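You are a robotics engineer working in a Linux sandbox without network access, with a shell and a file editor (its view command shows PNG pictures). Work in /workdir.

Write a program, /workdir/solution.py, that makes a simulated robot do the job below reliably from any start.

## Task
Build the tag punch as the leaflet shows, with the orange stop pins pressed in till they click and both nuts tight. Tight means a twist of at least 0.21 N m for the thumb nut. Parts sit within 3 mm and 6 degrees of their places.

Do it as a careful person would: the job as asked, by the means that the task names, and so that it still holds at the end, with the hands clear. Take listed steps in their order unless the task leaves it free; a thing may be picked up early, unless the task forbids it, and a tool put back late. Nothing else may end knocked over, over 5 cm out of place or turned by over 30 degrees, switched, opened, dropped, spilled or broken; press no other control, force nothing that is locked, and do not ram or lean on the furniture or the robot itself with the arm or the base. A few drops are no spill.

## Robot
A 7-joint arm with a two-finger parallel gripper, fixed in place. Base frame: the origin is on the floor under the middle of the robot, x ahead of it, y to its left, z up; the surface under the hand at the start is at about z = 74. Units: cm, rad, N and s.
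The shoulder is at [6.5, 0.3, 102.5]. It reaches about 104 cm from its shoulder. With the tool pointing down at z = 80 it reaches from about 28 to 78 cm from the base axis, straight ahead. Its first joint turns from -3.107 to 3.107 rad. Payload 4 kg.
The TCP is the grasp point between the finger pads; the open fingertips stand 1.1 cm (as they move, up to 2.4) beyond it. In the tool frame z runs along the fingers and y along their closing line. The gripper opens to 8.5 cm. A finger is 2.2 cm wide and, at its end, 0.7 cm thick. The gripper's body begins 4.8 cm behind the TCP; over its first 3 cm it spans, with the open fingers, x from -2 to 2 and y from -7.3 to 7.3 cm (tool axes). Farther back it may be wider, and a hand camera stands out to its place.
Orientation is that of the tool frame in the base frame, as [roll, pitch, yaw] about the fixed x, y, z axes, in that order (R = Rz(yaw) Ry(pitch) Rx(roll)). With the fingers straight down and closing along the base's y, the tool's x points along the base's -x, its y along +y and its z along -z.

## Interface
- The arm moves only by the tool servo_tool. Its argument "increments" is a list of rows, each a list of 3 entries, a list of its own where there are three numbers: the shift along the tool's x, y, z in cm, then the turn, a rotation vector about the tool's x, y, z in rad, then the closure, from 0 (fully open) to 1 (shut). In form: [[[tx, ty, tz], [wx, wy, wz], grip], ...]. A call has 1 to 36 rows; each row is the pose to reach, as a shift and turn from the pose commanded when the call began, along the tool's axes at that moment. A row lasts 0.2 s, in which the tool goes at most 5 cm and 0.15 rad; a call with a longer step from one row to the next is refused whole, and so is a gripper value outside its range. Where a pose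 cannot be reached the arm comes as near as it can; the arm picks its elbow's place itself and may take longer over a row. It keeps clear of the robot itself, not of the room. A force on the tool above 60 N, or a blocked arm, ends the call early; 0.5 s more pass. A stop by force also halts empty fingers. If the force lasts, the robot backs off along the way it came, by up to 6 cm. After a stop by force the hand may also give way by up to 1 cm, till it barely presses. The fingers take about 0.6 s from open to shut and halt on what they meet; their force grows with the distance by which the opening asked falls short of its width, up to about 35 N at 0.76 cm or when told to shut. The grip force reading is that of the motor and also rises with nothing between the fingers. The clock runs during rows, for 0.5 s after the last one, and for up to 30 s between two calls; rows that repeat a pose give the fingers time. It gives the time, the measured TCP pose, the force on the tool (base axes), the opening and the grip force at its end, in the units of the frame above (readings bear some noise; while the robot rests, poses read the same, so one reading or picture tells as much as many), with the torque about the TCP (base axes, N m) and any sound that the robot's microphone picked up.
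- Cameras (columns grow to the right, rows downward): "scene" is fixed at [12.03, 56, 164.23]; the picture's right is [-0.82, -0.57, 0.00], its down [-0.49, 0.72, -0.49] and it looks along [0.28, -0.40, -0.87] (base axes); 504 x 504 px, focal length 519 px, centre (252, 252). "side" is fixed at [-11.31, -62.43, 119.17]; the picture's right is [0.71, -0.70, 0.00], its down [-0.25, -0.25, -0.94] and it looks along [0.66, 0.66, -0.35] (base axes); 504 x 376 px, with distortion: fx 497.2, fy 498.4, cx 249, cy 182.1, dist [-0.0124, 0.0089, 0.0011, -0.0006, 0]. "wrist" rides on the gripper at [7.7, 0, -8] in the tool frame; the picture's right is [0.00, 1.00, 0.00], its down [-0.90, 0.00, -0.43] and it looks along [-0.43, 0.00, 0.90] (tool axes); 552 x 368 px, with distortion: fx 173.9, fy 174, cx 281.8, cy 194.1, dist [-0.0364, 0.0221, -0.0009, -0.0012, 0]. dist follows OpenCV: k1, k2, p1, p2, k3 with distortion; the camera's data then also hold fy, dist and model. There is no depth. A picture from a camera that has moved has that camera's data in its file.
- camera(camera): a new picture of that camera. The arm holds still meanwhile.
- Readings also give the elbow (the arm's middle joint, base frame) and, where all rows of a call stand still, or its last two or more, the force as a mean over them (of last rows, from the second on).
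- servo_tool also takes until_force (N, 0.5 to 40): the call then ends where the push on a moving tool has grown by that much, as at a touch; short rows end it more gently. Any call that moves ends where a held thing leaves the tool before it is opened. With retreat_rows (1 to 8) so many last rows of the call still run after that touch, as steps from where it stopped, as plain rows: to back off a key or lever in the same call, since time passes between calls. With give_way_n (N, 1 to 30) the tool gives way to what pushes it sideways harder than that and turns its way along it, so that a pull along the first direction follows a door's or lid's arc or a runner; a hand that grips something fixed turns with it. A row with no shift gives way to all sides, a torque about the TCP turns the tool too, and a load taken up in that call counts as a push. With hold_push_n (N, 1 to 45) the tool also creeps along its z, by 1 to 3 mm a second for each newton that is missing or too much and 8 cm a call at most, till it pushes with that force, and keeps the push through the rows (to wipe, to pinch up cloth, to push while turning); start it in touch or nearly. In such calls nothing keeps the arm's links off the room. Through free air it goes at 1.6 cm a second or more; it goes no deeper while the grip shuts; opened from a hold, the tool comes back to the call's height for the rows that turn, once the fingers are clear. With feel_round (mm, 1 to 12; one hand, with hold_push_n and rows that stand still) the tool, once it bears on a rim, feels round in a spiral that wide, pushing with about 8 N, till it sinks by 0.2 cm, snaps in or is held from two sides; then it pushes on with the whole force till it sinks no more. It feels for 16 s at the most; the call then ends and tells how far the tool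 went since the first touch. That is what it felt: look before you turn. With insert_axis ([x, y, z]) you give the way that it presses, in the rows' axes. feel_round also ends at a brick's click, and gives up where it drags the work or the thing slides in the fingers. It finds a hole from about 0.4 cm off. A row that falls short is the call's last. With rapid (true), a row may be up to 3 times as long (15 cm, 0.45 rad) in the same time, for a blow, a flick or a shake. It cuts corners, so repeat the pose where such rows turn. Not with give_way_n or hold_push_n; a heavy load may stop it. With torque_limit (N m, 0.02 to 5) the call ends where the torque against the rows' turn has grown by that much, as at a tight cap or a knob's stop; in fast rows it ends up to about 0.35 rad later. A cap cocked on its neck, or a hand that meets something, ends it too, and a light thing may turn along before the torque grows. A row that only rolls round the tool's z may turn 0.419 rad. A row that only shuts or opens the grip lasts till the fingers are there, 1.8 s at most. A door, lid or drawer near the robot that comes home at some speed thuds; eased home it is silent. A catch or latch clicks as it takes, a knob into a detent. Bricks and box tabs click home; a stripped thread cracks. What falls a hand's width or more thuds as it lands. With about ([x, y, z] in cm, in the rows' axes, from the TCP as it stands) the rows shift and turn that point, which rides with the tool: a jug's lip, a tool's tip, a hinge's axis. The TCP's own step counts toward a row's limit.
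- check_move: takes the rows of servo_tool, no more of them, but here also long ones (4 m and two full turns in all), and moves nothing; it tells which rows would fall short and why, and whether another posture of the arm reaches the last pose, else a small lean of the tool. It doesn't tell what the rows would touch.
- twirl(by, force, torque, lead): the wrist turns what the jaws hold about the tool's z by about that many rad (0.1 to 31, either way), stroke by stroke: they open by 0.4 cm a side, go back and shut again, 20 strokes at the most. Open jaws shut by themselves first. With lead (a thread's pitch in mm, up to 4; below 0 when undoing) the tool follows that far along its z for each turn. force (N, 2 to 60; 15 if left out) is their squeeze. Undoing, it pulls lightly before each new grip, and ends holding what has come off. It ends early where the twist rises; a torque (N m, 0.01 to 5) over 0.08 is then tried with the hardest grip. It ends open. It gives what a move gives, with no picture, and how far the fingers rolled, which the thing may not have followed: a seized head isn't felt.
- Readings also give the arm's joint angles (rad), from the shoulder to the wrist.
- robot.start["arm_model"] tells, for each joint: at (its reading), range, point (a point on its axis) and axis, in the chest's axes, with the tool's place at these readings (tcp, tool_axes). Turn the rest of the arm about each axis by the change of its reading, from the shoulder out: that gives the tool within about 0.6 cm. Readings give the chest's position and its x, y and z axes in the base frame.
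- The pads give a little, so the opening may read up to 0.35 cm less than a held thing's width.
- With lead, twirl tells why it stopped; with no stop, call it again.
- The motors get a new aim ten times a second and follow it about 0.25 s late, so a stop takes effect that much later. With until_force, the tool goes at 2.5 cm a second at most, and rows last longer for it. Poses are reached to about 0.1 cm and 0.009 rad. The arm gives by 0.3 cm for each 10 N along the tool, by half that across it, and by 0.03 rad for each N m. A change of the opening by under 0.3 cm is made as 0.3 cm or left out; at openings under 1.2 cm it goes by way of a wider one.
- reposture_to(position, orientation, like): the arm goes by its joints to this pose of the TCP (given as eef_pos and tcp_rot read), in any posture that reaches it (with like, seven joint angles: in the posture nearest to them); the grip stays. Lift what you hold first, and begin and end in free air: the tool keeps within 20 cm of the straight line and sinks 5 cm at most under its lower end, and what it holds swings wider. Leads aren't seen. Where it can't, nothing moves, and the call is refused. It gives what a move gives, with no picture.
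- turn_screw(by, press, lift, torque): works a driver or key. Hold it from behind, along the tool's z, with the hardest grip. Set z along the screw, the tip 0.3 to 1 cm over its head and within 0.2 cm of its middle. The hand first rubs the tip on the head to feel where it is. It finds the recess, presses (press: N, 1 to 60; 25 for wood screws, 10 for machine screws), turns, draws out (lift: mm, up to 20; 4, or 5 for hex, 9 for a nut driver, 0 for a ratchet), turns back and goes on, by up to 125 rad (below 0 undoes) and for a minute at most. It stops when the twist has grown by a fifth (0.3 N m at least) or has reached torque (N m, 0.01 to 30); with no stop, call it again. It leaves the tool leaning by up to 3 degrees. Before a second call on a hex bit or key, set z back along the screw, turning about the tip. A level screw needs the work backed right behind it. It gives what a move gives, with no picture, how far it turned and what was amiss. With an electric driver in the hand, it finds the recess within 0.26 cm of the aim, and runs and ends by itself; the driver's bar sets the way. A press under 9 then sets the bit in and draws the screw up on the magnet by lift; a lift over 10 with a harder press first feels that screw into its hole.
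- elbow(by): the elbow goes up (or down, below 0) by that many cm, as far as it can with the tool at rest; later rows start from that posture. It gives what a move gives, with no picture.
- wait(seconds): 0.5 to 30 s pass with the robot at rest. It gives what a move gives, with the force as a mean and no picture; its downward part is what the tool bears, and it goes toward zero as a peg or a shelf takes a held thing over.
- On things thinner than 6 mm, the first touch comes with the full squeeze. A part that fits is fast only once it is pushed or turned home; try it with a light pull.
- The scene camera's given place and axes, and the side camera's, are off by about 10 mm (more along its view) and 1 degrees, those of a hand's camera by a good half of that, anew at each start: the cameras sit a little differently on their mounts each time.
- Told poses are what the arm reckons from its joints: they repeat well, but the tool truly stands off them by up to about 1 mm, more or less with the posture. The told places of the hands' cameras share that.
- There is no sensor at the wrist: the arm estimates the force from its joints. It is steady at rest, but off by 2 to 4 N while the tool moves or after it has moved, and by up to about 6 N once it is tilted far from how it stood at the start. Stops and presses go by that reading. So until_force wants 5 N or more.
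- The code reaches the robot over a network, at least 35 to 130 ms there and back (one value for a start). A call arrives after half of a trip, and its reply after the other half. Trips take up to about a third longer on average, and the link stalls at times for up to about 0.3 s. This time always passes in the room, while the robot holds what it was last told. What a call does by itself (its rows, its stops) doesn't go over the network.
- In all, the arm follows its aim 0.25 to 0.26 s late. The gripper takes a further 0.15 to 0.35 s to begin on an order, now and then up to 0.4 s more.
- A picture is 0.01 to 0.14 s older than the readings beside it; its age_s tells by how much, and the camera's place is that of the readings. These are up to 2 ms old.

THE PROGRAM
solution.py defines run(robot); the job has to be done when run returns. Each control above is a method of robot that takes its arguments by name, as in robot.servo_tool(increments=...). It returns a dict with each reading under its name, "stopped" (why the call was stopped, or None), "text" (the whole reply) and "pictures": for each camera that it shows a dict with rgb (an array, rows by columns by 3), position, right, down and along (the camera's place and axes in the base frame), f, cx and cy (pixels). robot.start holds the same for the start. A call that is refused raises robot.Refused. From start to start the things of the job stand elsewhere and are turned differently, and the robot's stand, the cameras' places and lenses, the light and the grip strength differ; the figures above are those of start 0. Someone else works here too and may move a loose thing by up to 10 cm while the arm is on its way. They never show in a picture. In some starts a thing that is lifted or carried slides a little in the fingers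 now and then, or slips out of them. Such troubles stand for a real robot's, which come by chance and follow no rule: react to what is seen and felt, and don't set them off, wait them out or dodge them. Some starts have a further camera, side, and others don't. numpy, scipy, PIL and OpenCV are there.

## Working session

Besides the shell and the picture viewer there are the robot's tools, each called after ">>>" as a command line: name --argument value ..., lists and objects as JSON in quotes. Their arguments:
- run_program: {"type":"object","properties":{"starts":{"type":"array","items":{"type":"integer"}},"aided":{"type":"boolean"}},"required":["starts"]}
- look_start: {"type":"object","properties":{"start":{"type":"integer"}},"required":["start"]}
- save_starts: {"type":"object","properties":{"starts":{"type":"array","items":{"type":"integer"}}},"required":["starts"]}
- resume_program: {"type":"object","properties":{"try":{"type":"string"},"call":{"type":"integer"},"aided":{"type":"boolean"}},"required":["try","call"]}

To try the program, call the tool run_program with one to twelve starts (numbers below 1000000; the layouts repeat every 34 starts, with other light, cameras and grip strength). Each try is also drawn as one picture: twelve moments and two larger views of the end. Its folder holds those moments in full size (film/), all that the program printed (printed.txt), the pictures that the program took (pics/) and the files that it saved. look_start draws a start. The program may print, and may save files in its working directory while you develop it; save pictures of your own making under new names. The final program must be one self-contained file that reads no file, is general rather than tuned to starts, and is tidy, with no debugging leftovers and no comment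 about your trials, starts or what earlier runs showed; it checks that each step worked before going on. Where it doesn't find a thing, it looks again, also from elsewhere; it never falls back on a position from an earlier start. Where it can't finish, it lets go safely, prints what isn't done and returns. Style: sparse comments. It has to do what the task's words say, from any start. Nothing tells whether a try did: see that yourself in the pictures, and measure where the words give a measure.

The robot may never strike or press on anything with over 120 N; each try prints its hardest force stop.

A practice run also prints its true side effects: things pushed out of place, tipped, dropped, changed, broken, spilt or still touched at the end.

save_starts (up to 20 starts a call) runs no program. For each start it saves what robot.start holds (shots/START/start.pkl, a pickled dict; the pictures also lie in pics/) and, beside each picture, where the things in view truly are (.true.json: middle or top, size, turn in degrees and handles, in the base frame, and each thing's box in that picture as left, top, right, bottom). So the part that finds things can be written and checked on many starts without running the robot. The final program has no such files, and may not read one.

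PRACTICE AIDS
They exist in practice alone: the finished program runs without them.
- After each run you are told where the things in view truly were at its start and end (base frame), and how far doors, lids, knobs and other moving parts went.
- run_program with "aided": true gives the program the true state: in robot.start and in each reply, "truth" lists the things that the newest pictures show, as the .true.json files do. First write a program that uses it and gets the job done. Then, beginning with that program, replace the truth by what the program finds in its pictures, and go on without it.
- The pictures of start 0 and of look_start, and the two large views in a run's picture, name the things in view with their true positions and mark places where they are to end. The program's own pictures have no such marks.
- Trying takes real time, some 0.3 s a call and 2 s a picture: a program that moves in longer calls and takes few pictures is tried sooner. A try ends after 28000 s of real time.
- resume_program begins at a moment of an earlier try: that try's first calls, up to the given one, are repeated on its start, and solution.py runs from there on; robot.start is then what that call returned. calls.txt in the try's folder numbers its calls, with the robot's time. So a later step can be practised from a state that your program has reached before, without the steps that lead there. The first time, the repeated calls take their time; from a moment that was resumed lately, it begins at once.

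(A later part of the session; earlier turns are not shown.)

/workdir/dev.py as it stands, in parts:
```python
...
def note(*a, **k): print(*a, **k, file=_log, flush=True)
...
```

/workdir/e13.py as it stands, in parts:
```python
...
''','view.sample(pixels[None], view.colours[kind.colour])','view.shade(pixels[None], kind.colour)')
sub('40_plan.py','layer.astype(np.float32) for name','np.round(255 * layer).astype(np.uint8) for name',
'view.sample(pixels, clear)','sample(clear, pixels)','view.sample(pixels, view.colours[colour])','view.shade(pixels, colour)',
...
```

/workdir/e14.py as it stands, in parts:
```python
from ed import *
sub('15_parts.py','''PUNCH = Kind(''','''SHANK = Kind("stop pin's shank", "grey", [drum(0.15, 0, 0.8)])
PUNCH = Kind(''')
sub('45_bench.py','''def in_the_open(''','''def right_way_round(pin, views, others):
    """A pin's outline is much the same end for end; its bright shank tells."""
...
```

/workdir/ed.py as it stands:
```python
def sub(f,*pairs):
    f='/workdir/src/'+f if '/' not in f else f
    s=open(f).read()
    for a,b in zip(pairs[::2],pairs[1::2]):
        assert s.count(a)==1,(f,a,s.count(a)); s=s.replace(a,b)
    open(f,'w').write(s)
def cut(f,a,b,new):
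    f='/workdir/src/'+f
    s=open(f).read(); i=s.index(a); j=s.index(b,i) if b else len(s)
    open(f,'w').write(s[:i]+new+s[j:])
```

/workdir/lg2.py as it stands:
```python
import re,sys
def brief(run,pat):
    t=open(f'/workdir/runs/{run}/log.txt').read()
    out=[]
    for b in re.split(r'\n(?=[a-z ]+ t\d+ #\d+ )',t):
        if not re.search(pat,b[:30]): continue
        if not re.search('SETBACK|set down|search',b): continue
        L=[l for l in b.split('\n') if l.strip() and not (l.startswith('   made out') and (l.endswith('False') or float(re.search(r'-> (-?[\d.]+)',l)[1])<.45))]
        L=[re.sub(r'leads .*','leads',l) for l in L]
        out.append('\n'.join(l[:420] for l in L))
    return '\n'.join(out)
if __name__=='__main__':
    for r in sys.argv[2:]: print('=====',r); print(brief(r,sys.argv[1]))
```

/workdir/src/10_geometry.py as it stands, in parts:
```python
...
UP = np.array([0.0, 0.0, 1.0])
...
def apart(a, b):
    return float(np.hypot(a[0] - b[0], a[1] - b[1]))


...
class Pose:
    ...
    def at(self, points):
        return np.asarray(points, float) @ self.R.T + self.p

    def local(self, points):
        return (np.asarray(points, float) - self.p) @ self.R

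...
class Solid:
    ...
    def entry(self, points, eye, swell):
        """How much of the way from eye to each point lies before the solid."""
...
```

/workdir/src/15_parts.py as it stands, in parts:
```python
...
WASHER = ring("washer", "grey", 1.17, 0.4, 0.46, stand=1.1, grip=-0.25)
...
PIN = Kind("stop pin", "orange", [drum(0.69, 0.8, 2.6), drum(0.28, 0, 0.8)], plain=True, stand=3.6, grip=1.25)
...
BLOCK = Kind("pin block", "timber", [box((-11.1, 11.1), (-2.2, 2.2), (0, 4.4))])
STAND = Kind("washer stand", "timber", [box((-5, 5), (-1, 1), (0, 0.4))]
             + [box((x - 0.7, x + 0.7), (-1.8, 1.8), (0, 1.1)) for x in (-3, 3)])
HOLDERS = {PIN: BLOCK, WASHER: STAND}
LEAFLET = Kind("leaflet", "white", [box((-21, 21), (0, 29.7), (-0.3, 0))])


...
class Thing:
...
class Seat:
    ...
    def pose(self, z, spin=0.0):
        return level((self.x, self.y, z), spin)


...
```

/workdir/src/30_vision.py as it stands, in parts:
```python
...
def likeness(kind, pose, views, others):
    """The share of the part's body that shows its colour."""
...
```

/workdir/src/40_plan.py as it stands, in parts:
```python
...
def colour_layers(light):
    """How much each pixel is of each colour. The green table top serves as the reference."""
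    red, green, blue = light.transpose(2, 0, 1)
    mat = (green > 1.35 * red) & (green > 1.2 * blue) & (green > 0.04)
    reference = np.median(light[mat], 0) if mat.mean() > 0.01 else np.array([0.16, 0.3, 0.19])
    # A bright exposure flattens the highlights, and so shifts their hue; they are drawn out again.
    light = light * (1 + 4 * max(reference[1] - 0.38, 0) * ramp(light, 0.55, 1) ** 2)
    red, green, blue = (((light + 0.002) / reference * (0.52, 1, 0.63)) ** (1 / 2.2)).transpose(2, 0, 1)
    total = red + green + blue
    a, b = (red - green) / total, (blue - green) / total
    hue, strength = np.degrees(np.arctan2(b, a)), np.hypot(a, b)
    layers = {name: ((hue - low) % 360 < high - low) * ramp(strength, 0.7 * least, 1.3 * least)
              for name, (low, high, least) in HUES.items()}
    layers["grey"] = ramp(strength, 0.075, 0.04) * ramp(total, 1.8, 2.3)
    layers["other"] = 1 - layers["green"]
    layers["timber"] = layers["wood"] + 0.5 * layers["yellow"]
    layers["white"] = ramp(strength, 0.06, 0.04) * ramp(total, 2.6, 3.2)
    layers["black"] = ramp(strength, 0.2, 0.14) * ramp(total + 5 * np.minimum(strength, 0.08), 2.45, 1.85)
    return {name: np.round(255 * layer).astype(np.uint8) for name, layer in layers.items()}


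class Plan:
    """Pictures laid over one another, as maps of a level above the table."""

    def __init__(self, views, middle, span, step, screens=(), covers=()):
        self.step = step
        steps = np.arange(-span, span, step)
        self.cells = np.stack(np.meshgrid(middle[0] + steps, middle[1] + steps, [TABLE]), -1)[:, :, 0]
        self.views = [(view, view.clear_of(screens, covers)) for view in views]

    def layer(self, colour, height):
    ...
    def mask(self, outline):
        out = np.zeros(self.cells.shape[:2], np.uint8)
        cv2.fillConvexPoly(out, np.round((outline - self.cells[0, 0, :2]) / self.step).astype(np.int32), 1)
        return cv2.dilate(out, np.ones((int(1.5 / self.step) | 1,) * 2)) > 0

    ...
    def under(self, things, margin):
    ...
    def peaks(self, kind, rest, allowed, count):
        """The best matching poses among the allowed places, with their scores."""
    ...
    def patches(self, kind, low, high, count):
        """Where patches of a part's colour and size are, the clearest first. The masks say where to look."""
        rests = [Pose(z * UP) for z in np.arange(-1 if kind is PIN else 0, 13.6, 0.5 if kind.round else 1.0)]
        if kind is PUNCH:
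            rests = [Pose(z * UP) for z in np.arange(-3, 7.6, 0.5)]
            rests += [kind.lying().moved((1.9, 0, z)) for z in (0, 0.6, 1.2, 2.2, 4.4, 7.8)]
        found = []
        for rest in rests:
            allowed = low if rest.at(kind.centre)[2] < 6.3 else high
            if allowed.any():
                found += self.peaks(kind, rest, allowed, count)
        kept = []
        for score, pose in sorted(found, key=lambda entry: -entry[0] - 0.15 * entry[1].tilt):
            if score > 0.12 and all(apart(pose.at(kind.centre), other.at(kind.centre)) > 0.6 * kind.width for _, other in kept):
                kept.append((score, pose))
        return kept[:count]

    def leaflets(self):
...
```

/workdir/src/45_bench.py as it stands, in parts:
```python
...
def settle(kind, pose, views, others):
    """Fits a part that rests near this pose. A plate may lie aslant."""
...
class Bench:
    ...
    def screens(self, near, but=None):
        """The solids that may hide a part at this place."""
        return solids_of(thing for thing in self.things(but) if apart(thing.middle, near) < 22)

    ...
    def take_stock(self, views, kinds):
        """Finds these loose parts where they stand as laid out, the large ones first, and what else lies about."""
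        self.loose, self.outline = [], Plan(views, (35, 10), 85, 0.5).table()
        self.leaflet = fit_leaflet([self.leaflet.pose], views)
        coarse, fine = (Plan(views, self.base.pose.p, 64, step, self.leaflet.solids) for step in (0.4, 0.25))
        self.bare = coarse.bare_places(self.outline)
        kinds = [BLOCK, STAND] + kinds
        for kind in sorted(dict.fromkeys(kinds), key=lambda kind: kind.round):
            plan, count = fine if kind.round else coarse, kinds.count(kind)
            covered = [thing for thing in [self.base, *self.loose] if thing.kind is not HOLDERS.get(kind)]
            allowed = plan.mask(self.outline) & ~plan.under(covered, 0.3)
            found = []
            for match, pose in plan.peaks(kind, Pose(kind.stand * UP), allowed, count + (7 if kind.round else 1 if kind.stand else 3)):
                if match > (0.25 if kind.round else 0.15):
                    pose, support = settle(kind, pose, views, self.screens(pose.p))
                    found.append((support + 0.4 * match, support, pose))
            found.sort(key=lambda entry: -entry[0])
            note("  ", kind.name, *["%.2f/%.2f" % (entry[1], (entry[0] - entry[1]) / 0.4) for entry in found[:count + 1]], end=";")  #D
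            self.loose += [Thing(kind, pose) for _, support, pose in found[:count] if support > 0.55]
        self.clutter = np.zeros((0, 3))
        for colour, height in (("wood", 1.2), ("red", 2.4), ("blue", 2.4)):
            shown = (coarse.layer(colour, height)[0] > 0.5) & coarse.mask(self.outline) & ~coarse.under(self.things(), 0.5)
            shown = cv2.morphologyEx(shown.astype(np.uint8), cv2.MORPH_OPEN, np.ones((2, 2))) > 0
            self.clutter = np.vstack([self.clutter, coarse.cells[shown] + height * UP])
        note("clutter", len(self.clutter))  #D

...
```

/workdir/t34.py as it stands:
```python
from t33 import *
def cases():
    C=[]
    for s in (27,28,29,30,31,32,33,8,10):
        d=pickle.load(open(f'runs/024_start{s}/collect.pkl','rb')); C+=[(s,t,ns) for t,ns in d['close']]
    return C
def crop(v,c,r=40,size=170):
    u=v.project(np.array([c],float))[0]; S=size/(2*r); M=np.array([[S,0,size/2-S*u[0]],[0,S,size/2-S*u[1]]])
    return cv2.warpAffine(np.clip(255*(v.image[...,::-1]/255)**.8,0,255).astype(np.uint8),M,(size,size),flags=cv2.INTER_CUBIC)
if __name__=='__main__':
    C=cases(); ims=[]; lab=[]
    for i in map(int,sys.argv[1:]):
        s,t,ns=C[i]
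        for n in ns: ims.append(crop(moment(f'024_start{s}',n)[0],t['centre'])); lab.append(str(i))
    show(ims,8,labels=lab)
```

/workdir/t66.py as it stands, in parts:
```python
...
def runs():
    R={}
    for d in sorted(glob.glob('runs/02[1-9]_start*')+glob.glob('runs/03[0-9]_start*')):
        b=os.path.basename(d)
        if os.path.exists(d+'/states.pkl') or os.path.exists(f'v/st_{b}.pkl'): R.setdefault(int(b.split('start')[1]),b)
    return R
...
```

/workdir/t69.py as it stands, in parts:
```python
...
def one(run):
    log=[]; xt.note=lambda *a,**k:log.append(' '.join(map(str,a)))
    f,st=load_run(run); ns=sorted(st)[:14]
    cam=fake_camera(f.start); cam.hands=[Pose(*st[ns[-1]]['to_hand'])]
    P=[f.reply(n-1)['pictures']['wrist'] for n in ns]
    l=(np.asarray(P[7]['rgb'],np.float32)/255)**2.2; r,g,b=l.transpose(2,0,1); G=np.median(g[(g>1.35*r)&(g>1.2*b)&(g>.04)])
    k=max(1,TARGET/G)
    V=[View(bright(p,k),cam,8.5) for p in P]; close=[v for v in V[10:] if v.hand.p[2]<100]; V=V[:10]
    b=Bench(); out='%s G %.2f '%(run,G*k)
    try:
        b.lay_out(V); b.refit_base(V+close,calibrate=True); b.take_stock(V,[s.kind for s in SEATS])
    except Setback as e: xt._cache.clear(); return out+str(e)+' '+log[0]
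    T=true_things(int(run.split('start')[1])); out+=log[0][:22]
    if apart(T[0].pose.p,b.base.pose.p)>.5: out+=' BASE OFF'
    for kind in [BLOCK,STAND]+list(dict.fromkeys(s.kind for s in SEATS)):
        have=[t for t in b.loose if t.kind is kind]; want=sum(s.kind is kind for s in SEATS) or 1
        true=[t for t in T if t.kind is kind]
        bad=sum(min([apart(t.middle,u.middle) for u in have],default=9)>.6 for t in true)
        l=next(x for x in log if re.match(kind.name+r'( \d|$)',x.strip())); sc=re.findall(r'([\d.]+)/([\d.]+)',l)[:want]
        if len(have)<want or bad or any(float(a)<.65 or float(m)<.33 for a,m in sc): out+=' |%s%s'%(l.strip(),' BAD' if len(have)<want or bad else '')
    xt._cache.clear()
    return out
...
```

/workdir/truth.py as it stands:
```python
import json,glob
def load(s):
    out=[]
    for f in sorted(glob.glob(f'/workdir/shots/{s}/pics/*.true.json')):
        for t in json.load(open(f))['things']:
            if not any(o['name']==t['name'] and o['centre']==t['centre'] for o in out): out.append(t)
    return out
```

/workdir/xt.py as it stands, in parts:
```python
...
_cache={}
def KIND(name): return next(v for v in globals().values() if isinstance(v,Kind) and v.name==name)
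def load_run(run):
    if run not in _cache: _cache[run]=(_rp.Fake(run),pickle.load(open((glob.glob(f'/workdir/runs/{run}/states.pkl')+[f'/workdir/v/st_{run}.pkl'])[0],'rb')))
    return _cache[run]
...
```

View /workdir/v/o.png

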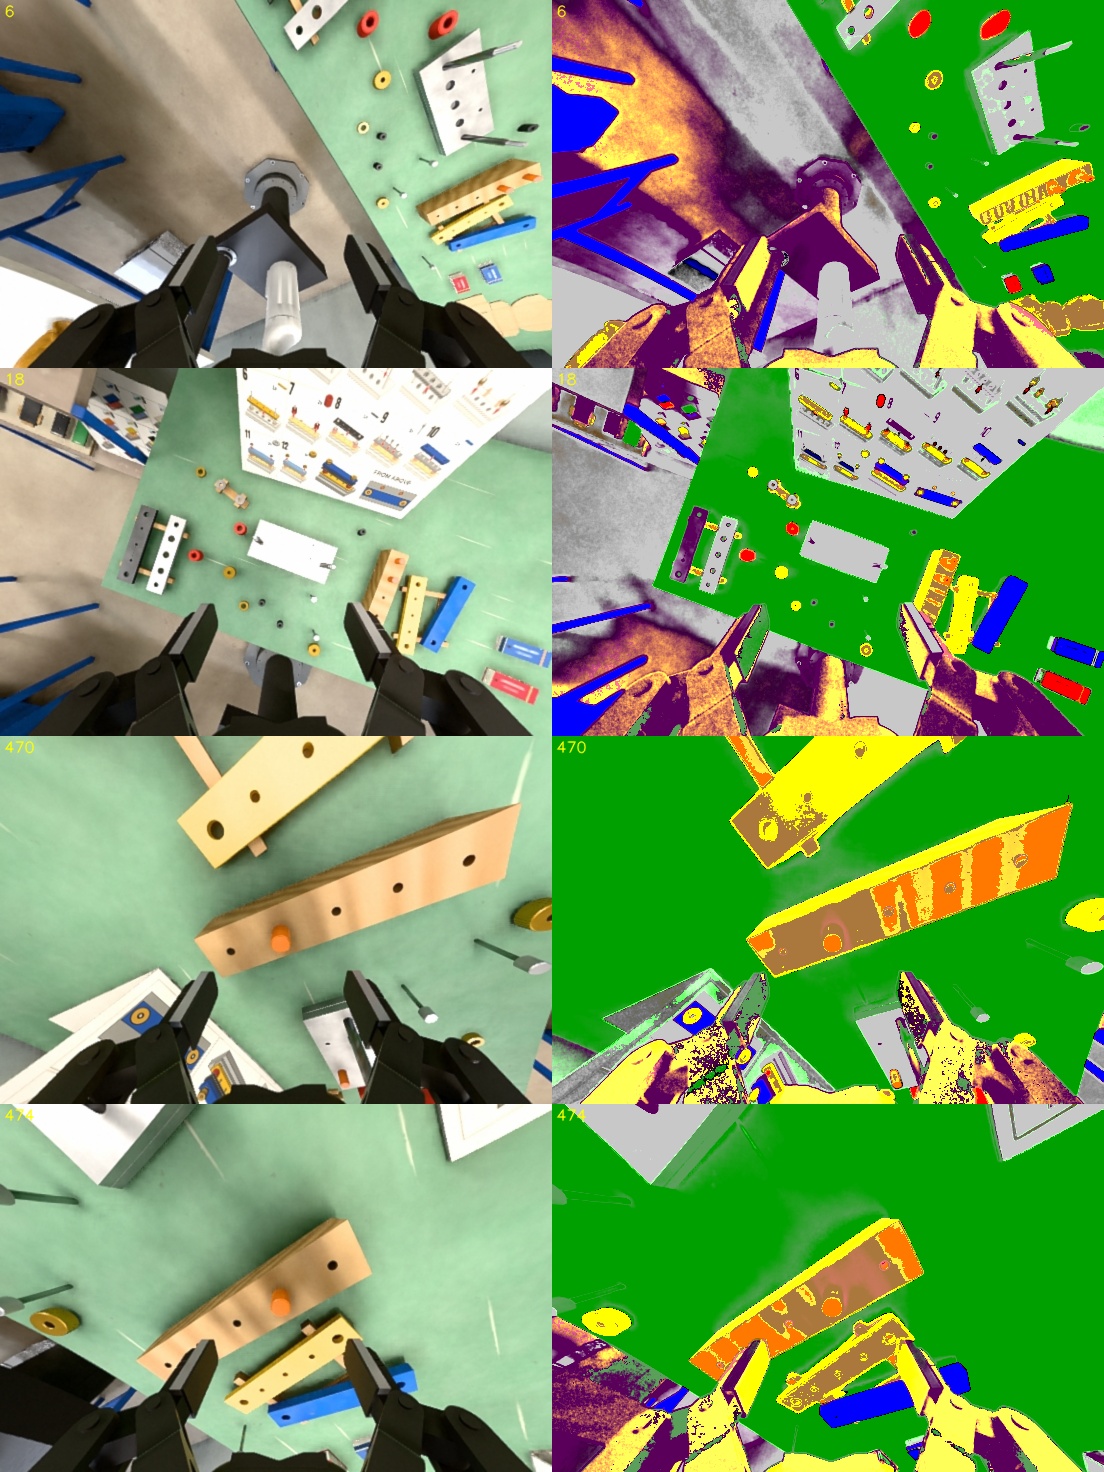

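```bash
cd /workdir && cat > t70.py <<'E'
from xt import *
import t66
for s,run in sorted(t66.runs().items()):
    f,st=load_run(run); ns=sorted(st)
    if len(ns)<15: continue
    L=[Thing(KIND(k),Pose(*p)) for k,p in st[ns[14]]['loose']]
    B=[t for t in L if t.kind is BLOCK]; S=[t for t in L if t.kind is STAND]
    if B: print(run,[B[0].pose.local(t.pose.p)[:2].round(1).tolist() for t in L if t.kind is PIN],S and [S[0].pose.local(t.pose.p)[:2].round(1).tolist() for t in L if t.kind is WASHER])
    _cache.clear()
E
python3 t70.py 2>&1 | head -70
```

```text
021_start1 [[8.7, 0.0], [4.2, 0.0]] []
Traceback (most recent call last):
  File "/workdir/t70.py", line 9, in <module>
    _cache.clear()
    ^^^^^^
NameError: name '_cache' is not defined
```

```bash
cd /workdir && sed -i 's/^import t66/import t66,xt/; s/    _cache.clear/    xt._cache.clear/' t70.py && python3 t70.py 2>&1 | head -70
```

```text
021_start1 [[8.7, 0.0], [4.2, 0.0]] []
021_start3 [[8.7, -0.0], [4.2, 0.0]] []
021_start5 [[8.7, 0.0], [4.2, 0.0]] []
021_start7 [[4.2, 0.0], [8.7, 0.0]] []
024_start8 [[9.4, 0.0], [4.9, 0.0]] []
021_start9 [[9.4, -0.0], [4.8, -0.0]] []
024_start10 [[9.3, 0.0], [4.8, 0.0]] []
021_start11 [[8.7, -0.0], [4.2, 0.0]] []
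021_start14 [[4.8, 0.0], [9.3, 0.0]] []
022_start15 [[4.8, 0.0], [9.3, 0.1]] []
022_start17 [[9.3, 0.0], [4.8, 0.0]] []
022_start20 [[9.3, 0.0], [4.8, -0.0]] []
024_start21 [[8.7, 0.0], [4.2, 0.0]] []
024_start27 [[9.3, 0.0], [4.8, -0.0]] []
024_start28 [[4.2, 0.0], [8.7, 0.0]] []
024_start29 [[9.4, 0.0], [4.8, 0.0]] []
024_start32 [[9.4, 0.0], [4.8, -0.0]] []
024_start33 [[9.3, 0.0], [4.9, 0.0]] []
025_start36 [[9.0, -0.0], [4.5, -0.0]] [[-3.0, -0.0], [3.0, 0.0]]
025_start37 [[9.0, -0.0], [4.6, -0.0]] [[-3.0, 0.0], [3.0, -0.0]]
026_start38 [[9.0, 0.0], [4.5, 0.0]] [[-3.0, -0.0], [3.0, 0.0]]
026_start39 [[9.0, -0.0], [4.4, -0.0]] [[-3.0, -0.0], [3.1, -0.0]]
026_start40 [[9.0, 0.0], [4.5, -0.0]] [[-3.0, 0.0], [3.0, 0.0]]
025_start41 [[9.1, -0.0], [4.6, 0.0]] [[-3.0, -0.0], [3.0, -0.0]]
026_start43 [[9.0, 0.0], [4.5, 0.0]] [[-3.0, -0.0], [3.0, -0.0]]
025_start44 [[9.0, 0.0], [4.6, -0.0]] [[-3.0, -0.1], [3.0, 0.1]]
026_start47 [[9.0, -0.0], [4.5, 0.0]] [[-3.0, -0.0], [3.0, 0.0]]
025_start48 [[4.5, -0.0], [9.0, 0.0]] [[-3.0, -0.0], [3.0, -0.0]]
025_start51 [[9.1, 0.0], [4.6, 0.0]] [[-3.0, -0.0], [3.0, 0.0]]
026_start52 [[9.0, 0.0], [4.5, 0.0]] [[-3.0, -0.0], [3.1, -0.0]]
025_start54 [[9.0, 0.0], [4.5, 0.0]] [[-3.0, -0.0], [3.0, 0.0]]
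025_start55 [[9.1, -0.0], [4.6, -0.0]] [[-3.0, 0.0], [3.0, 0.0]]
025_start56 [[9.0, -0.1], [4.6, 0.0]] [[-3.0, 0.0], [3.0, 0.0]]
026_start57 [[9.0, 0.0], [4.4, 0.0]] [[-3.0, 0.0], [3.0, 0.0]]
025_start58 [[4.5, -0.0], [9.1, -0.0]] [[-3.0, -0.0], [3.0, -0.0]]
026_start59 [[9.0, 0.0], [4.5, 0.0]] [[-3.0, 0.0], [3.0, 0.0]]
025_start60 [[9.1, 0.0], [4.6, 0.0]] [[-3.0, -0.0], [3.0, 0.0]]
031_start62 [[9.0, 0.0], [4.5, 0.0]] [[-3.0, -0.0], [3.0, -0.0]]
031_start63 [[4.4, -0.0], [9.0, 0.0]] [[-3.0, -0.0], [3.0, -0.0]]
031_start65 [[4.5, 0.0], [9.0, 0.0]] [[-3.0, -0.0], [3.0, -0.0]]
025_start67 [[9.0, -0.0], [4.5, 0.0]] [[-3.0, -0.0], [3.0, -0.0]]
031_start70 [[9.0, 0.0], [4.5, 0.0]] [[-3.0, -0.0], [3.0, -0.0]]
031_start71 [[4.6, -0.0], [9.1, -0.0]] [[-3.0, 0.0], [3.0, 0.0]]
031_start72 [[9.0, -0.0], [4.4, -0.0]] [[-3.0, -0.0], [3.0, -0.0]]
031_start73 [[9.0, 0.0], [4.4, -0.0]] [[-2.9, -0.0], [3.1, -0.0]]
032_start74 [[9.0, 0.0], [4.4, -0.0]] [[-3.0, 0.0], [3.0, 0.0]]
032_start75 [[9.0, -0.0], [4.6, 0.0]] [[3.0, -0.0], [-3.0, -0.0]]
032_start76 [[9.0, 0.0], [4.5, 0.0]] [[-3.0, 0.0], [2.9, -0.0]]
032_start77 [[9.0, -0.0], [4.5, 0.0]] [[-3.0, -0.0], [3.0, -0.0]]
033_start78 [[9.0, 0.0], [4.5, -0.0]] [[-3.0, 0.0], [3.0, 0.1]]
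033_start79 [[8.9, -0.0], [4.4, -0.0]] [[-3.0, -0.0], [3.0, -0.0]]
033_start80 [[8.9, -0.0], [4.4, 0.0]] [[-3.0, -0.0], [3.0, -0.0]]
033_start81 [[9.1, 0.0], [4.5, 0.0]] [[-3.0, -0.0], [3.0, -0.0]]
033_start82 [[9.0, 0.0], [4.5, 0.0]] [[-3.0, 0.0], [3.0, 0.0]]
033_start83 [[-9.0, -0.0], [-4.4, -0.0]] [[-3.0, -0.0], [3.0, -0.0]]
033_start84 [[4.4, 0.0], [9.0, -0.0]] [[3.0, -0.0], [-3.0, -0.0]]
033_start85 [[8.9, 0.0]] [[3.0, -0.1], [-3.0, -0.0]]
```

```bash
cd /workdir && python3 - <<'E'
from ed import *
sub('40_plan.py','(1 + 4 * max(reference[1] - 0.38, 0)','(1 + float(__import__("os").environ.get("K",1.5)) * max(reference[1] - 0.42, 0)')
sub('15_parts.py','''HOLDERS = {PIN: BLOCK, WASHER: STAND}
''','''HOLDERS = {PIN: BLOCK, WASHER: STAND}
NESTS = {BLOCK: (-9, -4.5, 0, 4.5, 9), STAND: (-3, 3)}
''')
cut('45_bench.py','''            covered = [thing for thing in [self.base''','''        self.clutter = np.zeros((0, 3))
        for colour''','''            holders = [thing for thing in self.loose if thing.kind is HOLDERS.get(kind)]
            allowed = plan.mask(self.outline) & ~plan.under([thing for thing in [self.base, *self.loose] if thing not in holders], 0.3)
            guesses = plan.peaks(kind, Pose(kind.stand * UP), allowed, count + (7 if kind.round else 2 if kind.stand else 3))
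            guesses += [(0.3, Pose(holder.pose.at((x, 0, kind.stand)))) for holder in holders for x in NESTS[holder.kind]]
            found = []
            for match, pose in guesses:
                if match > (0.25 if kind.round else 0.18):
                    pose, support = settle(kind, pose, views, self.screens(pose.p))
                    found.append((support + 0.4 * match, Thing(kind, pose), support))
            found = distinct(found)
            note("  ", kind.name, *["%.2f/%.2f" % (entry[2], (entry[0] - entry[2]) / 0.4) for entry in found[:count + 1]], end=";")  #D
            self.loose += [thing for _, thing, support in found[:count] if support > 0.55]
''')
E
grep -n "def score_of" -B2 -A4 src/*.py; grep -n "patches(" src/*.py
```

```text
src/10_geometry.py-45-
src/10_geometry.py-46-
src/10_geometry.py:47:def score_of(entry):
src/10_geometry.py-48-    return entry[0]
src/10_geometry.py-49-
src/10_geometry.py-50-
src/10_geometry.py-51-class Pose:
src/40_plan.py:118:    def patches(self, kind, low, high, count):
src/45_bench.py:171:    def patches(self, kind, views, near, span, step, count):
src/45_bench.py:180:        return plan.patches(kind, plan.mask(self.outline) & ~easel, plan.under([self.base], 0.5), count)
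src/45_bench.py:184:        patches = self.patches(kind, views, near, *((48, 0.25, 20) if kind.round else (60, 0.5, 2)))
src/45_bench.py:215:        for match, patch in self.patches(kind, views, place, *((8, 0.15, 3) if kind.round else (22, 0.4, 1))):
```

```bash
cd /workdir && python3 - <<'E'
from ed import *
sub('40_plan.py','''        kept = []
        for score, pose in sorted(found, key=lambda entry: -entry[0] - 0.15 * entry[1].tilt):
            if score > 0.12 and all(apart(pose.at(kind.centre), other.at(kind.centre)) > 0.6 * kind.width for _, other in kept):
                kept.append((score, pose))
        return kept[:count]
''','''        found.sort(key=lambda entry: -entry[0] - 0.15 * entry[1].tilt)
        return distinct(kind, [entry for entry in found if entry[0] > 0.12])[:count]
''','''class Plan:
''','''def distinct(kind, found):
    """Of these finds, each a score and a pose, those that are not in the place of an earlier one."""
    kept = []
    for entry in found:
        if all(apart(entry[1].at(kind.centre), other[1].at(kind.centre)) > 0.6 * kind.width for other in kept):
            kept.append(entry)
    return kept


class Plan:
''')
sub('45_bench.py','found.append((support + 0.4 * match, Thing(kind, pose), support))','found.append((support + 0.4 * match, pose, support))',
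'found = distinct(found)','found = distinct(kind, sorted(found, key=score_of, reverse=True))',
'[thing for _, thing, support in found[:count] if support > 0.55]','[Thing(kind, pose) for _, pose, support in found[:count] if support > 0.55]')
E
for K in 0 1.5; do echo K $K; K=$K python3 t69.py 85 50 75 39 1 79; done
```

```text
K 0
033_start85 G 0.61 base [0.47, 0.89, 0.27 |pin block 0.86/0.30 0.37/0.22 |stop pin 0.87/0.30 0.83/0.30 0.27/0.30
026_start50 G 0.80 base [0.59, 0.37, 0.41 |pin block 0.29/0.24 0.25/0.23 BAD |washer stand 0.48/0.22 0.46/0.21 BAD |stop pin BAD |die plate 0.62/0.85 0.52/0.51 |stripper plate 0.96/0.25 0.13/0.25 BAD |washer 0.58/0.91 0.56/0.89 0.53/0.43
032_start75 G 0.45 base [0.47, 0.91, 0.18
026_start39 G 0.44 base [0.49, 0.92, 0.27
021_start1 G 0.51 base [0.48, 0.89, 0.33
033_start79 G 0.37 base [0.47, 0.92, 0.27
K 1.5
033_start85 G 0.61 base [0.47, 0.89, 0.27
026_start50 G 0.80 base [0.59, 0.37, 0.41 |pin block 0.70/0.31 0.29/0.24 |washer stand 0.77/0.31 0.48/0.22 |stop pin 0.66/0.40 0.63/0.30 0.21/0.30 |die plate 0.62/0.87 0.53/0.48 |stripper plate 0.96/0.25 0.60/0.38 BAD |washer 0.58/0.87 0.55/0.86 0.45/0.66 BAD
032_start75 G 0.45 base [0.47, 0.91, 0.18
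026_start39 G 0.44 base [0.49, 0.91, 0.27
021_start1 G 0.51 base [0.48, 0.89, 0.33
033_start79 G 0.37 base [0.47, 0.92, 0.27
```

```bash
cd /workdir && python3 - <<'E'
from ed import *
sub('45_bench.py','''                    found.append((support + 0.4 * match, pose, support))''','''                    if not kind.round and likeness(kind, pose, views, self.screens(pose.p)) < 0.2:
                        note("unlike", kind.name, support, likeness(kind, pose, views, self.screens(pose.p)))  #D
                        continue
                    found.append((support + 0.4 * match, pose, support))''')
sub('./t69.py',"    xt._cache.clear()\n    return out\n","    out+=' L '+' '.join('%.2f'%likeness(t.kind,t.pose,V,b.screens(t.middle,t)) for t in b.loose if not t.kind.round)\n    xt._cache.clear()\n    return out\n")
E
time python3 t69.py
```

```text
< truncated: earlier output is in /tmp/bash_jobs.1000/1d364bf350f3/stdout >
4, 0.55, 0.36 L 0.95 0.94 0.91 0.99 0.90 1.00
022_start17 G 0.27 base [0.48, 0.94, 0.26 L 0.96 0.95 0.88 1.00 0.85 1.00
022_start20 G 0.25 base [0.92, 0.51, 0.34 |hole punch 0.99/0.90 0.98/0.85 0.40/0.75 0.45/0.51 BAD L 0.96 0.95 0.88 0.99 1.00 1.00
024_start21 G 0.25 base [0.47, 0.93, 0.21 L 0.97 0.90 0.90 1.00 0.92 1.00
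024_start22 G 0.22 base [0.95, 0.46, 0.16 L 0.95 0.95 0.85 0.98 1.00 1.00
024_start24 G 0.33 base [0.46, 0.89, 0.21 L 0.89 0.92 0.87 1.00 1.00 1.00
024_start27 G 0.23 base [0.5, 0.93, 0.24, L 0.90 0.95 0.89 0.95 0.92 1.00
024_start28 G 0.24 base [0.47, 0.94, 0.28 L 0.99 0.94 0.92 1.00 0.73 1.00
024_start29 G 0.20 base [0.5, 0.91, 0.17, |punch plate 0.63/0.78 0.16/0.48 L 0.94 0.90 0.86 1.00 0.99 1.00
024_start30 G 0.32 base [0.44, 0.88, 0.22 |washer 0.78/0.85 0.58/0.86 0.43/0.46 L 0.90 0.92 0.87 1.00 0.99 1.00
024_start31 G 0.31 base [0.93, 0.52, 0.31 L 0.98 0.82 0.89 1.00 0.58 1.00
024_start32 G 0.28 base [0.49, 0.91, 0.26 L 0.95 0.83 0.91 1.00 0.41 1.00
024_start33 G 0.18 base [0.44, 0.89, 0.14 |washer 0.63/0.87 0.59/0.90 0.44/0.35 L 0.97 0.90 0.89 1.00 0.96 1.00
025_start36 G 0.23 base [0.5, 0.93, 0.29, L 0.92 0.91 0.90 1.00 0.96 1.00
025_start37 G 0.26 base [0.89, 0.46, 0.22 |washer 0.76/0.88 0.56/0.90 0.39/0.50 L 0.95 0.90 0.90 0.99 0.98 1.00
026_start38 G 0.48 base [0.89, 0.49, 0.43 L 0.90 0.86 0.87 0.92 0.97 1.00
026_start39 G 0.44 base [0.49, 0.91, 0.27 L 0.90 0.89 0.89 1.00 0.89 1.00
026_start40 G 0.21 base [0.47, 0.92, 0.26 |punch plate 0.63/0.76 0.29/0.52 |thumb nut 0.98/0.30 0.79/0.75 L 0.95 0.96 0.81 0.99 1.00 1.00
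025_start41 G 0.28 base [0.45, 0.94, 0.25 L 0.93 0.93 0.86 0.99 0.95 1.00
026_start43 G 0.40 base [0.92, 0.55, 0.26 L 0.88 0.84 0.90 1.00 0.86 1.00
025_start44 G 0.31 base [0.45, 0.89, 0.36 L 0.94 0.83 0.83 1.00 1.00 1.00
026_start47 G 0.29 base [0.47, 0.93, 0.27 L 0.92 0.91 0.88 1.00 0.89 1.00
025_start48 G 0.28 base [0.49, 0.91, 0.32 L 0.88 0.93 0.85 1.00 0.99 1.00
026_start50 G 0.80 base [0.59, 0.37, 0.41 |pin block 0.70/0.31 |washer stand 0.77/0.31 |stop pin 0.66/0.40 0.63/0.30 0.21/0.30 |die plate 0.62/0.87 0.53/0.48 |stripper plate 0.60/0.38 0.17/0.28 |washer 0.58/0.87 0.55/0.86 0.45/0.66 BAD L 0.48 0.56 0.91 0.54 0.80 0.81
025_start51 G 0.18 base [0.45, 0.92, 0.22 L 0.99 0.94 0.89 0.99 0.55 1.00
026_start52 G 0.40 base [0.93, 0.47, 0.23 L 0.89 0.84 0.88 0.99 0.92 1.00
025_start54 G 0.20 base [0.93, 0.51, 0.35 |hole punch 0.99/0.92 0.98/0.86 0.45/0.75 0.42/0.47 BAD L 0.99 0.95 0.89 0.99 0.90 1.00
025_start55 G 0.28 base [0.37, 0.91, 0.26 |punch plate 0.64/0.58 0.17/0.30 L 0.88 0.90 0.82 0.99 1.00 1.00
025_start56 G 0.39 base [0.94, 0.47, 0.21 L 0.90 0.92 0.85 0.99 1.00 1.00
026_start57 G 0.31 base [0.39, 0.93, 0.26 L 0.90 0.92 0.87 1.00 0.97 1.00
025_start58 G 0.24 base [0.48, 0.94, 0.25 L 0.93 0.95 0.86 0.99 0.85 1.00
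026_start59 G 0.34 base [0.5, 0.92, 0.46, L 0.92 0.90 0.89 1.00 0.85 1.00
025_start60 G 0.25 base [0.94, 0.48, 0.22 L 0.97 0.96 0.90 1.00 0.70 1.00
031_start62 G 0.41 base [0.47, 0.94, 0.27 L 0.92 0.90 0.90 1.00 0.89 1.00
031_start63 G 0.20 base [0.37, 0.93, 0.25 L 0.92 0.93 0.85 0.98 0.99 1.00
031_start65 G 0.30 base [0.94, 0.52, 0.48 L 0.95 0.83 0.89 0.99 0.68 1.00
025_start67 G 0.27 base [0.47, 0.93, 0.34 L 0.93 0.95 0.82 0.99 1.00 1.00
031_start70 G 0.29 base [0.48, 0.92, 0.34 L 0.94 0.91 0.91 1.00 0.93 1.00
031_start71 G 0.32 base [0.91, 0.48, 0.49 L 0.97 0.90 0.86 1.00 0.96 1.00
031_start72 G 0.24 base [0.9, 0.47, 0.53, L 0.91 0.93 0.88 0.98 1.00 1.00
031_start73 G 0.30 base [0.48, 0.89, 0.25 L 0.92 0.92 0.92 1.00 0.87 1.00
032_start74 G 0.25 base [0.48, 0.94, 0.29 L 0.98 0.96 0.87 1.00 0.86 1.00
032_start75 G 0.45 base [0.47, 0.91, 0.18 L 0.80 0.84 0.83 0.52 1.00 1.00
032_start76 G 0.33 base [0.48, 0.92, 0.29 L 0.88 0.86 0.82 0.98 1.00 1.00
032_start77 G 0.36 base [0.94, 0.5, 0.26, L 0.96 0.88 0.90 1.00 0.52 1.00
033_start78 G 0.37 base [0.35, 0.88, 0.41 L 0.93 0.83 0.83 1.00 1.00 1.00
033_start79 G 0.37 base [0.47, 0.92, 0.27 L 0.90 0.92 0.89 1.00 0.65 1.00
Still running in the background as job /tmp/bash_jobs.1000/1d364bf350f3 (pid 11528).
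```

```bash
sleep 45; head -12 /tmp/bash_jobs.1000/1d364bf350f3/stdout; tail -7 /tmp/bash_jobs.1000/1d364bf350f3/stdout; cd /workdir; grep -h "hole punch 0" runs/022_start20/log.txt runs/025_start54/log.txt | cut -c1-600 | head -3; python3 lg2.py 'hole punch' 025_start54 | cut -c1-250 | head -30
```

```text
021_start1 G 0.51 base [0.48, 0.89, 0.33 L 0.89 0.87 0.92 1.00 0.89 1.00
021_start3 G 0.43 base [0.89, 0.46, 0.21 L 0.96 0.85 0.90 1.00 0.96 1.00
021_start5 G 0.29 base [0.5, 0.94, 0.25, L 0.95 0.94 0.90 1.00 0.71 1.00
021_start7 G 0.28 base [0.46, 0.93, 0.21 L 0.95 0.95 0.84 0.99 1.00 1.00
024_start8 G 0.31 base [0.46, 0.9, 0.2,  L 0.89 0.87 0.84 1.00 1.00 1.00
021_start9 G 0.18 base [0.92, 0.49, 0.29 |washer 0.84/0.86 0.64/0.85 0.35/0.51 L 0.99 0.92 0.94 1.00 0.65 1.00
024_start10 G 0.34 base [0.46, 0.91, 0.37 L 0.90 0.84 0.83 0.99 0.99 1.00
021_start11 G 0.41 base [0.46, 0.92, 0.32 L 0.87 0.91 0.82 1.00 1.00 1.00
021_start12 G 0.31 base [0.48, 0.94, 0.25 L 0.96 0.91 0.88 1.00 0.98 1.00
021_start14 G 0.24 base [0.5, 0.93, 0.43, L 0.92 0.95 0.85 0.99 0.98 1.00
022_start15 G 0.17 base [0.94, 0.55, 0.36 L 0.95 0.94 0.91 0.99 0.90 1.00
022_start17 G 0.27 base [0.48, 0.94, 0.26 L 0.96 0.95 0.88 1.00 0.85 1.00
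033_start79 G 0.37 base [0.47, 0.92, 0.27 L 0.90 0.92 0.89 1.00 0.65 1.00
033_start80 G 0.35 base [0.51, 0.95, 0.27 L 1.00 0.92 0.88 1.00 0.94 1.00
033_start81 G 0.42 base [0.48, 0.92, 0.27 |stop pin 0.77/0.83 0.63/0.83 0.35/0.26 L 0.85 0.85 0.89 1.00 0.56 1.00
033_start82 G 0.17 base [0.47, 0.9, 0.3,  L 0.96 0.96 0.90 1.00 0.82 1.00
033_start83 G 0.17 base [0.92, 0.51, 0.13 L 0.98 0.94 0.92 0.99 0.80 1.00
033_start84 G 0.28 base [0.95, 0.49, 0.31 L 0.89 0.90 0.88 0.99 0.89 1.00
033_start85 G 0.61 base [0.47, 0.89, 0.27 L 0.71 0.83 0.86 1.00 0.86 1.00
   pin block 0.91 0.11;   die plate 1.00 0.49;   stripper plate 1.00;   punch plate 0.87 0.33;   head plate 0.98 0.44;   die button 0.83 0.82 0.79 0.50;   stop pin 0.88 0.86;   spacer collar 0.98 0.97 0.41;   rubber spring 0.94 0.93 0.40;   hole punch 0.99 0.98 0.55 0.59;   washer 0.89 0.84 0.30;   thumb nut 0.98 0.98;clutter 2838
   pin block 0.93 0.09;   head plate 0.99 0.48;   hole punch 0.99 0.97 0.47 0.30;   washer 0.88 0.88 0.48;   thumb nut 1.00 1.00;clutter 3076
   pin block 0.94 0.11;   head plate 0.98 0.29;   hole punch 0.46 0.47;   washer 0.88 0.83 0.45;   thumb nut 1.00 0.98;clutter 3168
===== 025_start54
hole punch t538 #369 leads
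  search at [36.1 32.4 75.1] #370
  SETBACK #378 no hole punch lies where the fingers can take it []
hole punch t642 #409 leads
  search at [40.7 32.9 78.8] #410
   made out 0.36 [32.5 28.8 74.6] -> 0.45 [33.42 28.73 74.8 ] [-0.77  0.63 -0.09] True
  SETBACK #418 no hole punch lies where the fingers can take it []
hole punch t730 #449 leads
  search at [33.4 28.7 74.8] #450
  search at [42.4 15.2 78.8] #458
   made out 0.84 [42.4 15.2 78.8] -> 0.85 [42.39 15.31 78.89] [-0.  0.  1.] True
at [42.4 15.3 74.6] lean 0.0/0.0 along 0.0 gap 0.70 twist -1.2 [0.45 [0.12 0.16 0.  ]] 
  SETBACK #470 the hole punch is not where it was seen []
hole punch t829 #501 leads
  search at [42.4 15.3 78.9] #502
   made out 0.85 [42.3 15.3 78.8] -> 0.81 [42.39 15.29 78.87] [-0.  0.  1.] True
at [42.4 15.3 74.5] lean 0.1/0.1 along 0.2 gap 0.70 twist -1.2 [0.51 [ 0.01  0.02 -0.  ]] [0.49 [-0.02 -0.    0.  ]] [0.39 [-0.    0.02  0.  ]] 
  SETBACK #519 the hole punch is not where it was seen []
hole punch t921 #550 leads
  search at [42.4 15.3 78.9] #551
   made out 0.88 [42.3 15.2 78.8] -> 0.82 [42.38 15.3  78.88] [0. 0. 1.] True
at [42.4 15.3 74.6] lean 0.1/0.1 along 0.2 gap 0.70 twist -0.9 [0.61 [ 0.07  0.09 -0.  ]] [0.58 [-0.04 -0.02  0.  ]] [0.57 [0.   0.04 0.  ]] open 1.33 held [-0.05  0.    0.  ]
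  spin 5.50 twist 0.7 hold[0.81 [-0.04  0.16  0.  ] [ 0.036 -0.001  0.   ] | 0.79 [-0.02  0.16  0.06] 0.00] base[0.86 [-0.01  0.03] -0.000] (-0.4 -0.4 -3.7 F-0)->4.88 F[-2. -0. -0.] (-0.2 -0.0 -2.8 F-0)->4.09 F[-2. -1.  0.] seen[1.00 0.86 [0.   0.   
```

```bash
cd /workdir && python3 - <<'E'
import truth
for t in truth.load(20): print(t['name'],t['centre'],t['size'])
E
cat t49.py; python3 t49.py 025_start54:1-30:42.4,15.3,77:6 025_start54:500-512:42.4,15.3,77:6
```

```text
punch base [36.2, 32.5, 80.1] [20.0, 9.2, 12.1]
die plate [12.9, 55.7, 75.6] [19.4, 4.0, 0.8]
stripper plate [53.6, 17.1, 75.6] [19.4, 4.0, 0.8]
punch plate [9.6, 62.8, 75.6] [19.4, 4.0, 0.8]
head plate [64.5, 7.1, 75.2] [19.4, 4.0, 1.2]
die button [35.9, 56.6, 74.9] [1.6, 1.6, 1.8]
hole punch [27.9, 28.8, 76.4] [1.3, 1.3, 4.8]
die button [48.7, 43.4, 74.9] [1.6, 1.6, 1.8]
hole punch [22.2, 25.7, 76.4] [1.3, 1.3, 4.8]
die button [29.4, 48.7, 74.9] [1.6, 1.6, 1.8]
hole punch [42.5, 15.4, 77.0] [1.3, 1.3, 4.8]
spacer collar [40.1, 50.1, 74.4] [2.4, 2.4, 0.8]
rubber spring [45.9, 37.3, 75.2] [2.8, 2.8, 2.4]
washer [25.5, 63.8, 75.3] [2.4, 2.4, 0.4]
spacer collar [23.8, 30.2, 74.4] [2.4, 2.4, 0.8]
rubber spring [7.6, 40.4, 75.2] [2.8, 2.8, 2.4]
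from t34 import *
# run:n:x,y,z[:r] crops
ims=[]
for a in sys.argv[1:]:
    run,ns,c,*r=a.split(':'); c=[float(x) for x in c.split(',')]
    f,st=load_run(run); lo,hi=(list(map(int,ns.split('-')))*2)[:2] if '-' not in ns else map(int,ns.split('-'))
    for n in sorted(st):
        if lo<=n<=hi:
            im=crop(moment(run,n)[0],c,float(r[0]) if r else 45,200); cv2.putText(im,str(n),(2,12),0,.45,(0,255,255),1); ims.append(im)
show(ims,8)
```

View /workdir/v/o.png

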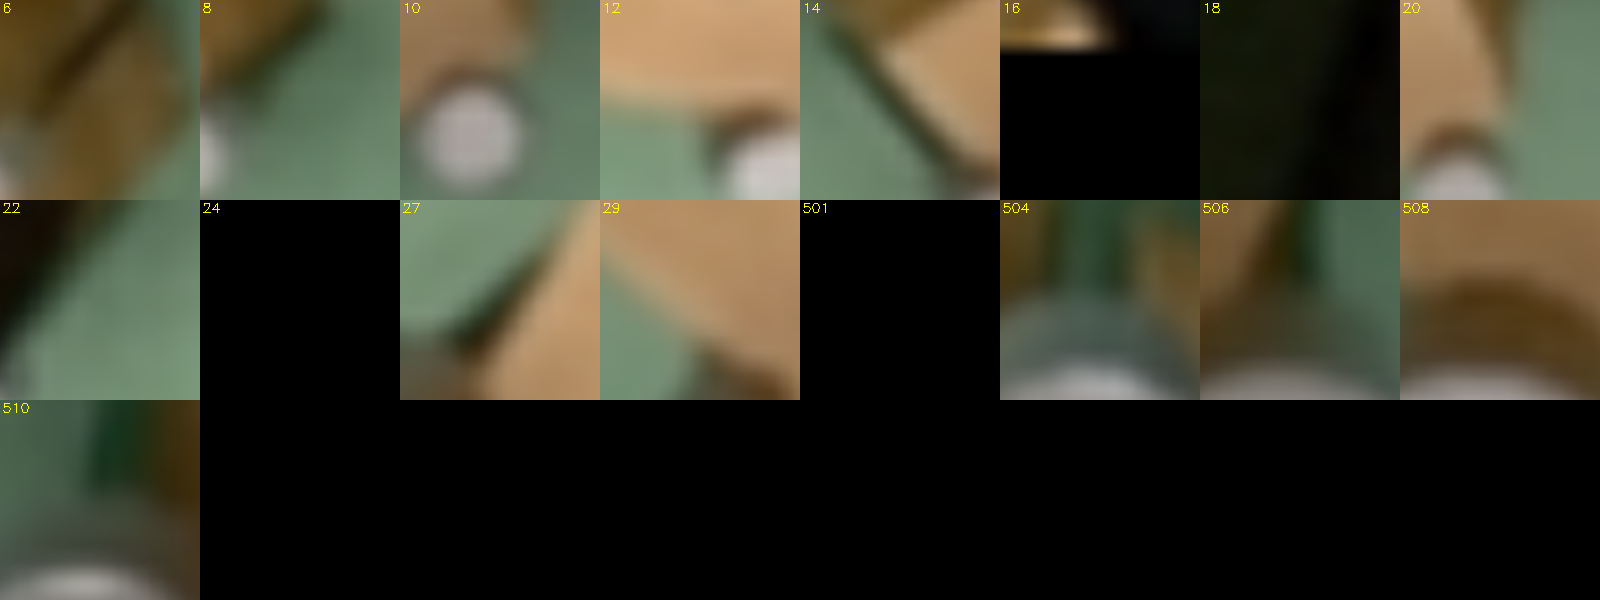

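```bash
cd /workdir && python3 t49.py 025_start54:6-14:42.4,15.3,77:30 025_start54:502-519:42.4,15.3,77:60 025_start54:552-570:42.4,15.3,77:60; grep -l "" runs/*/log.txt | grep -E "start(20|54|88)/" 
```

```text
runs/022_start20/log.txt
runs/025_start54/log.txt
```

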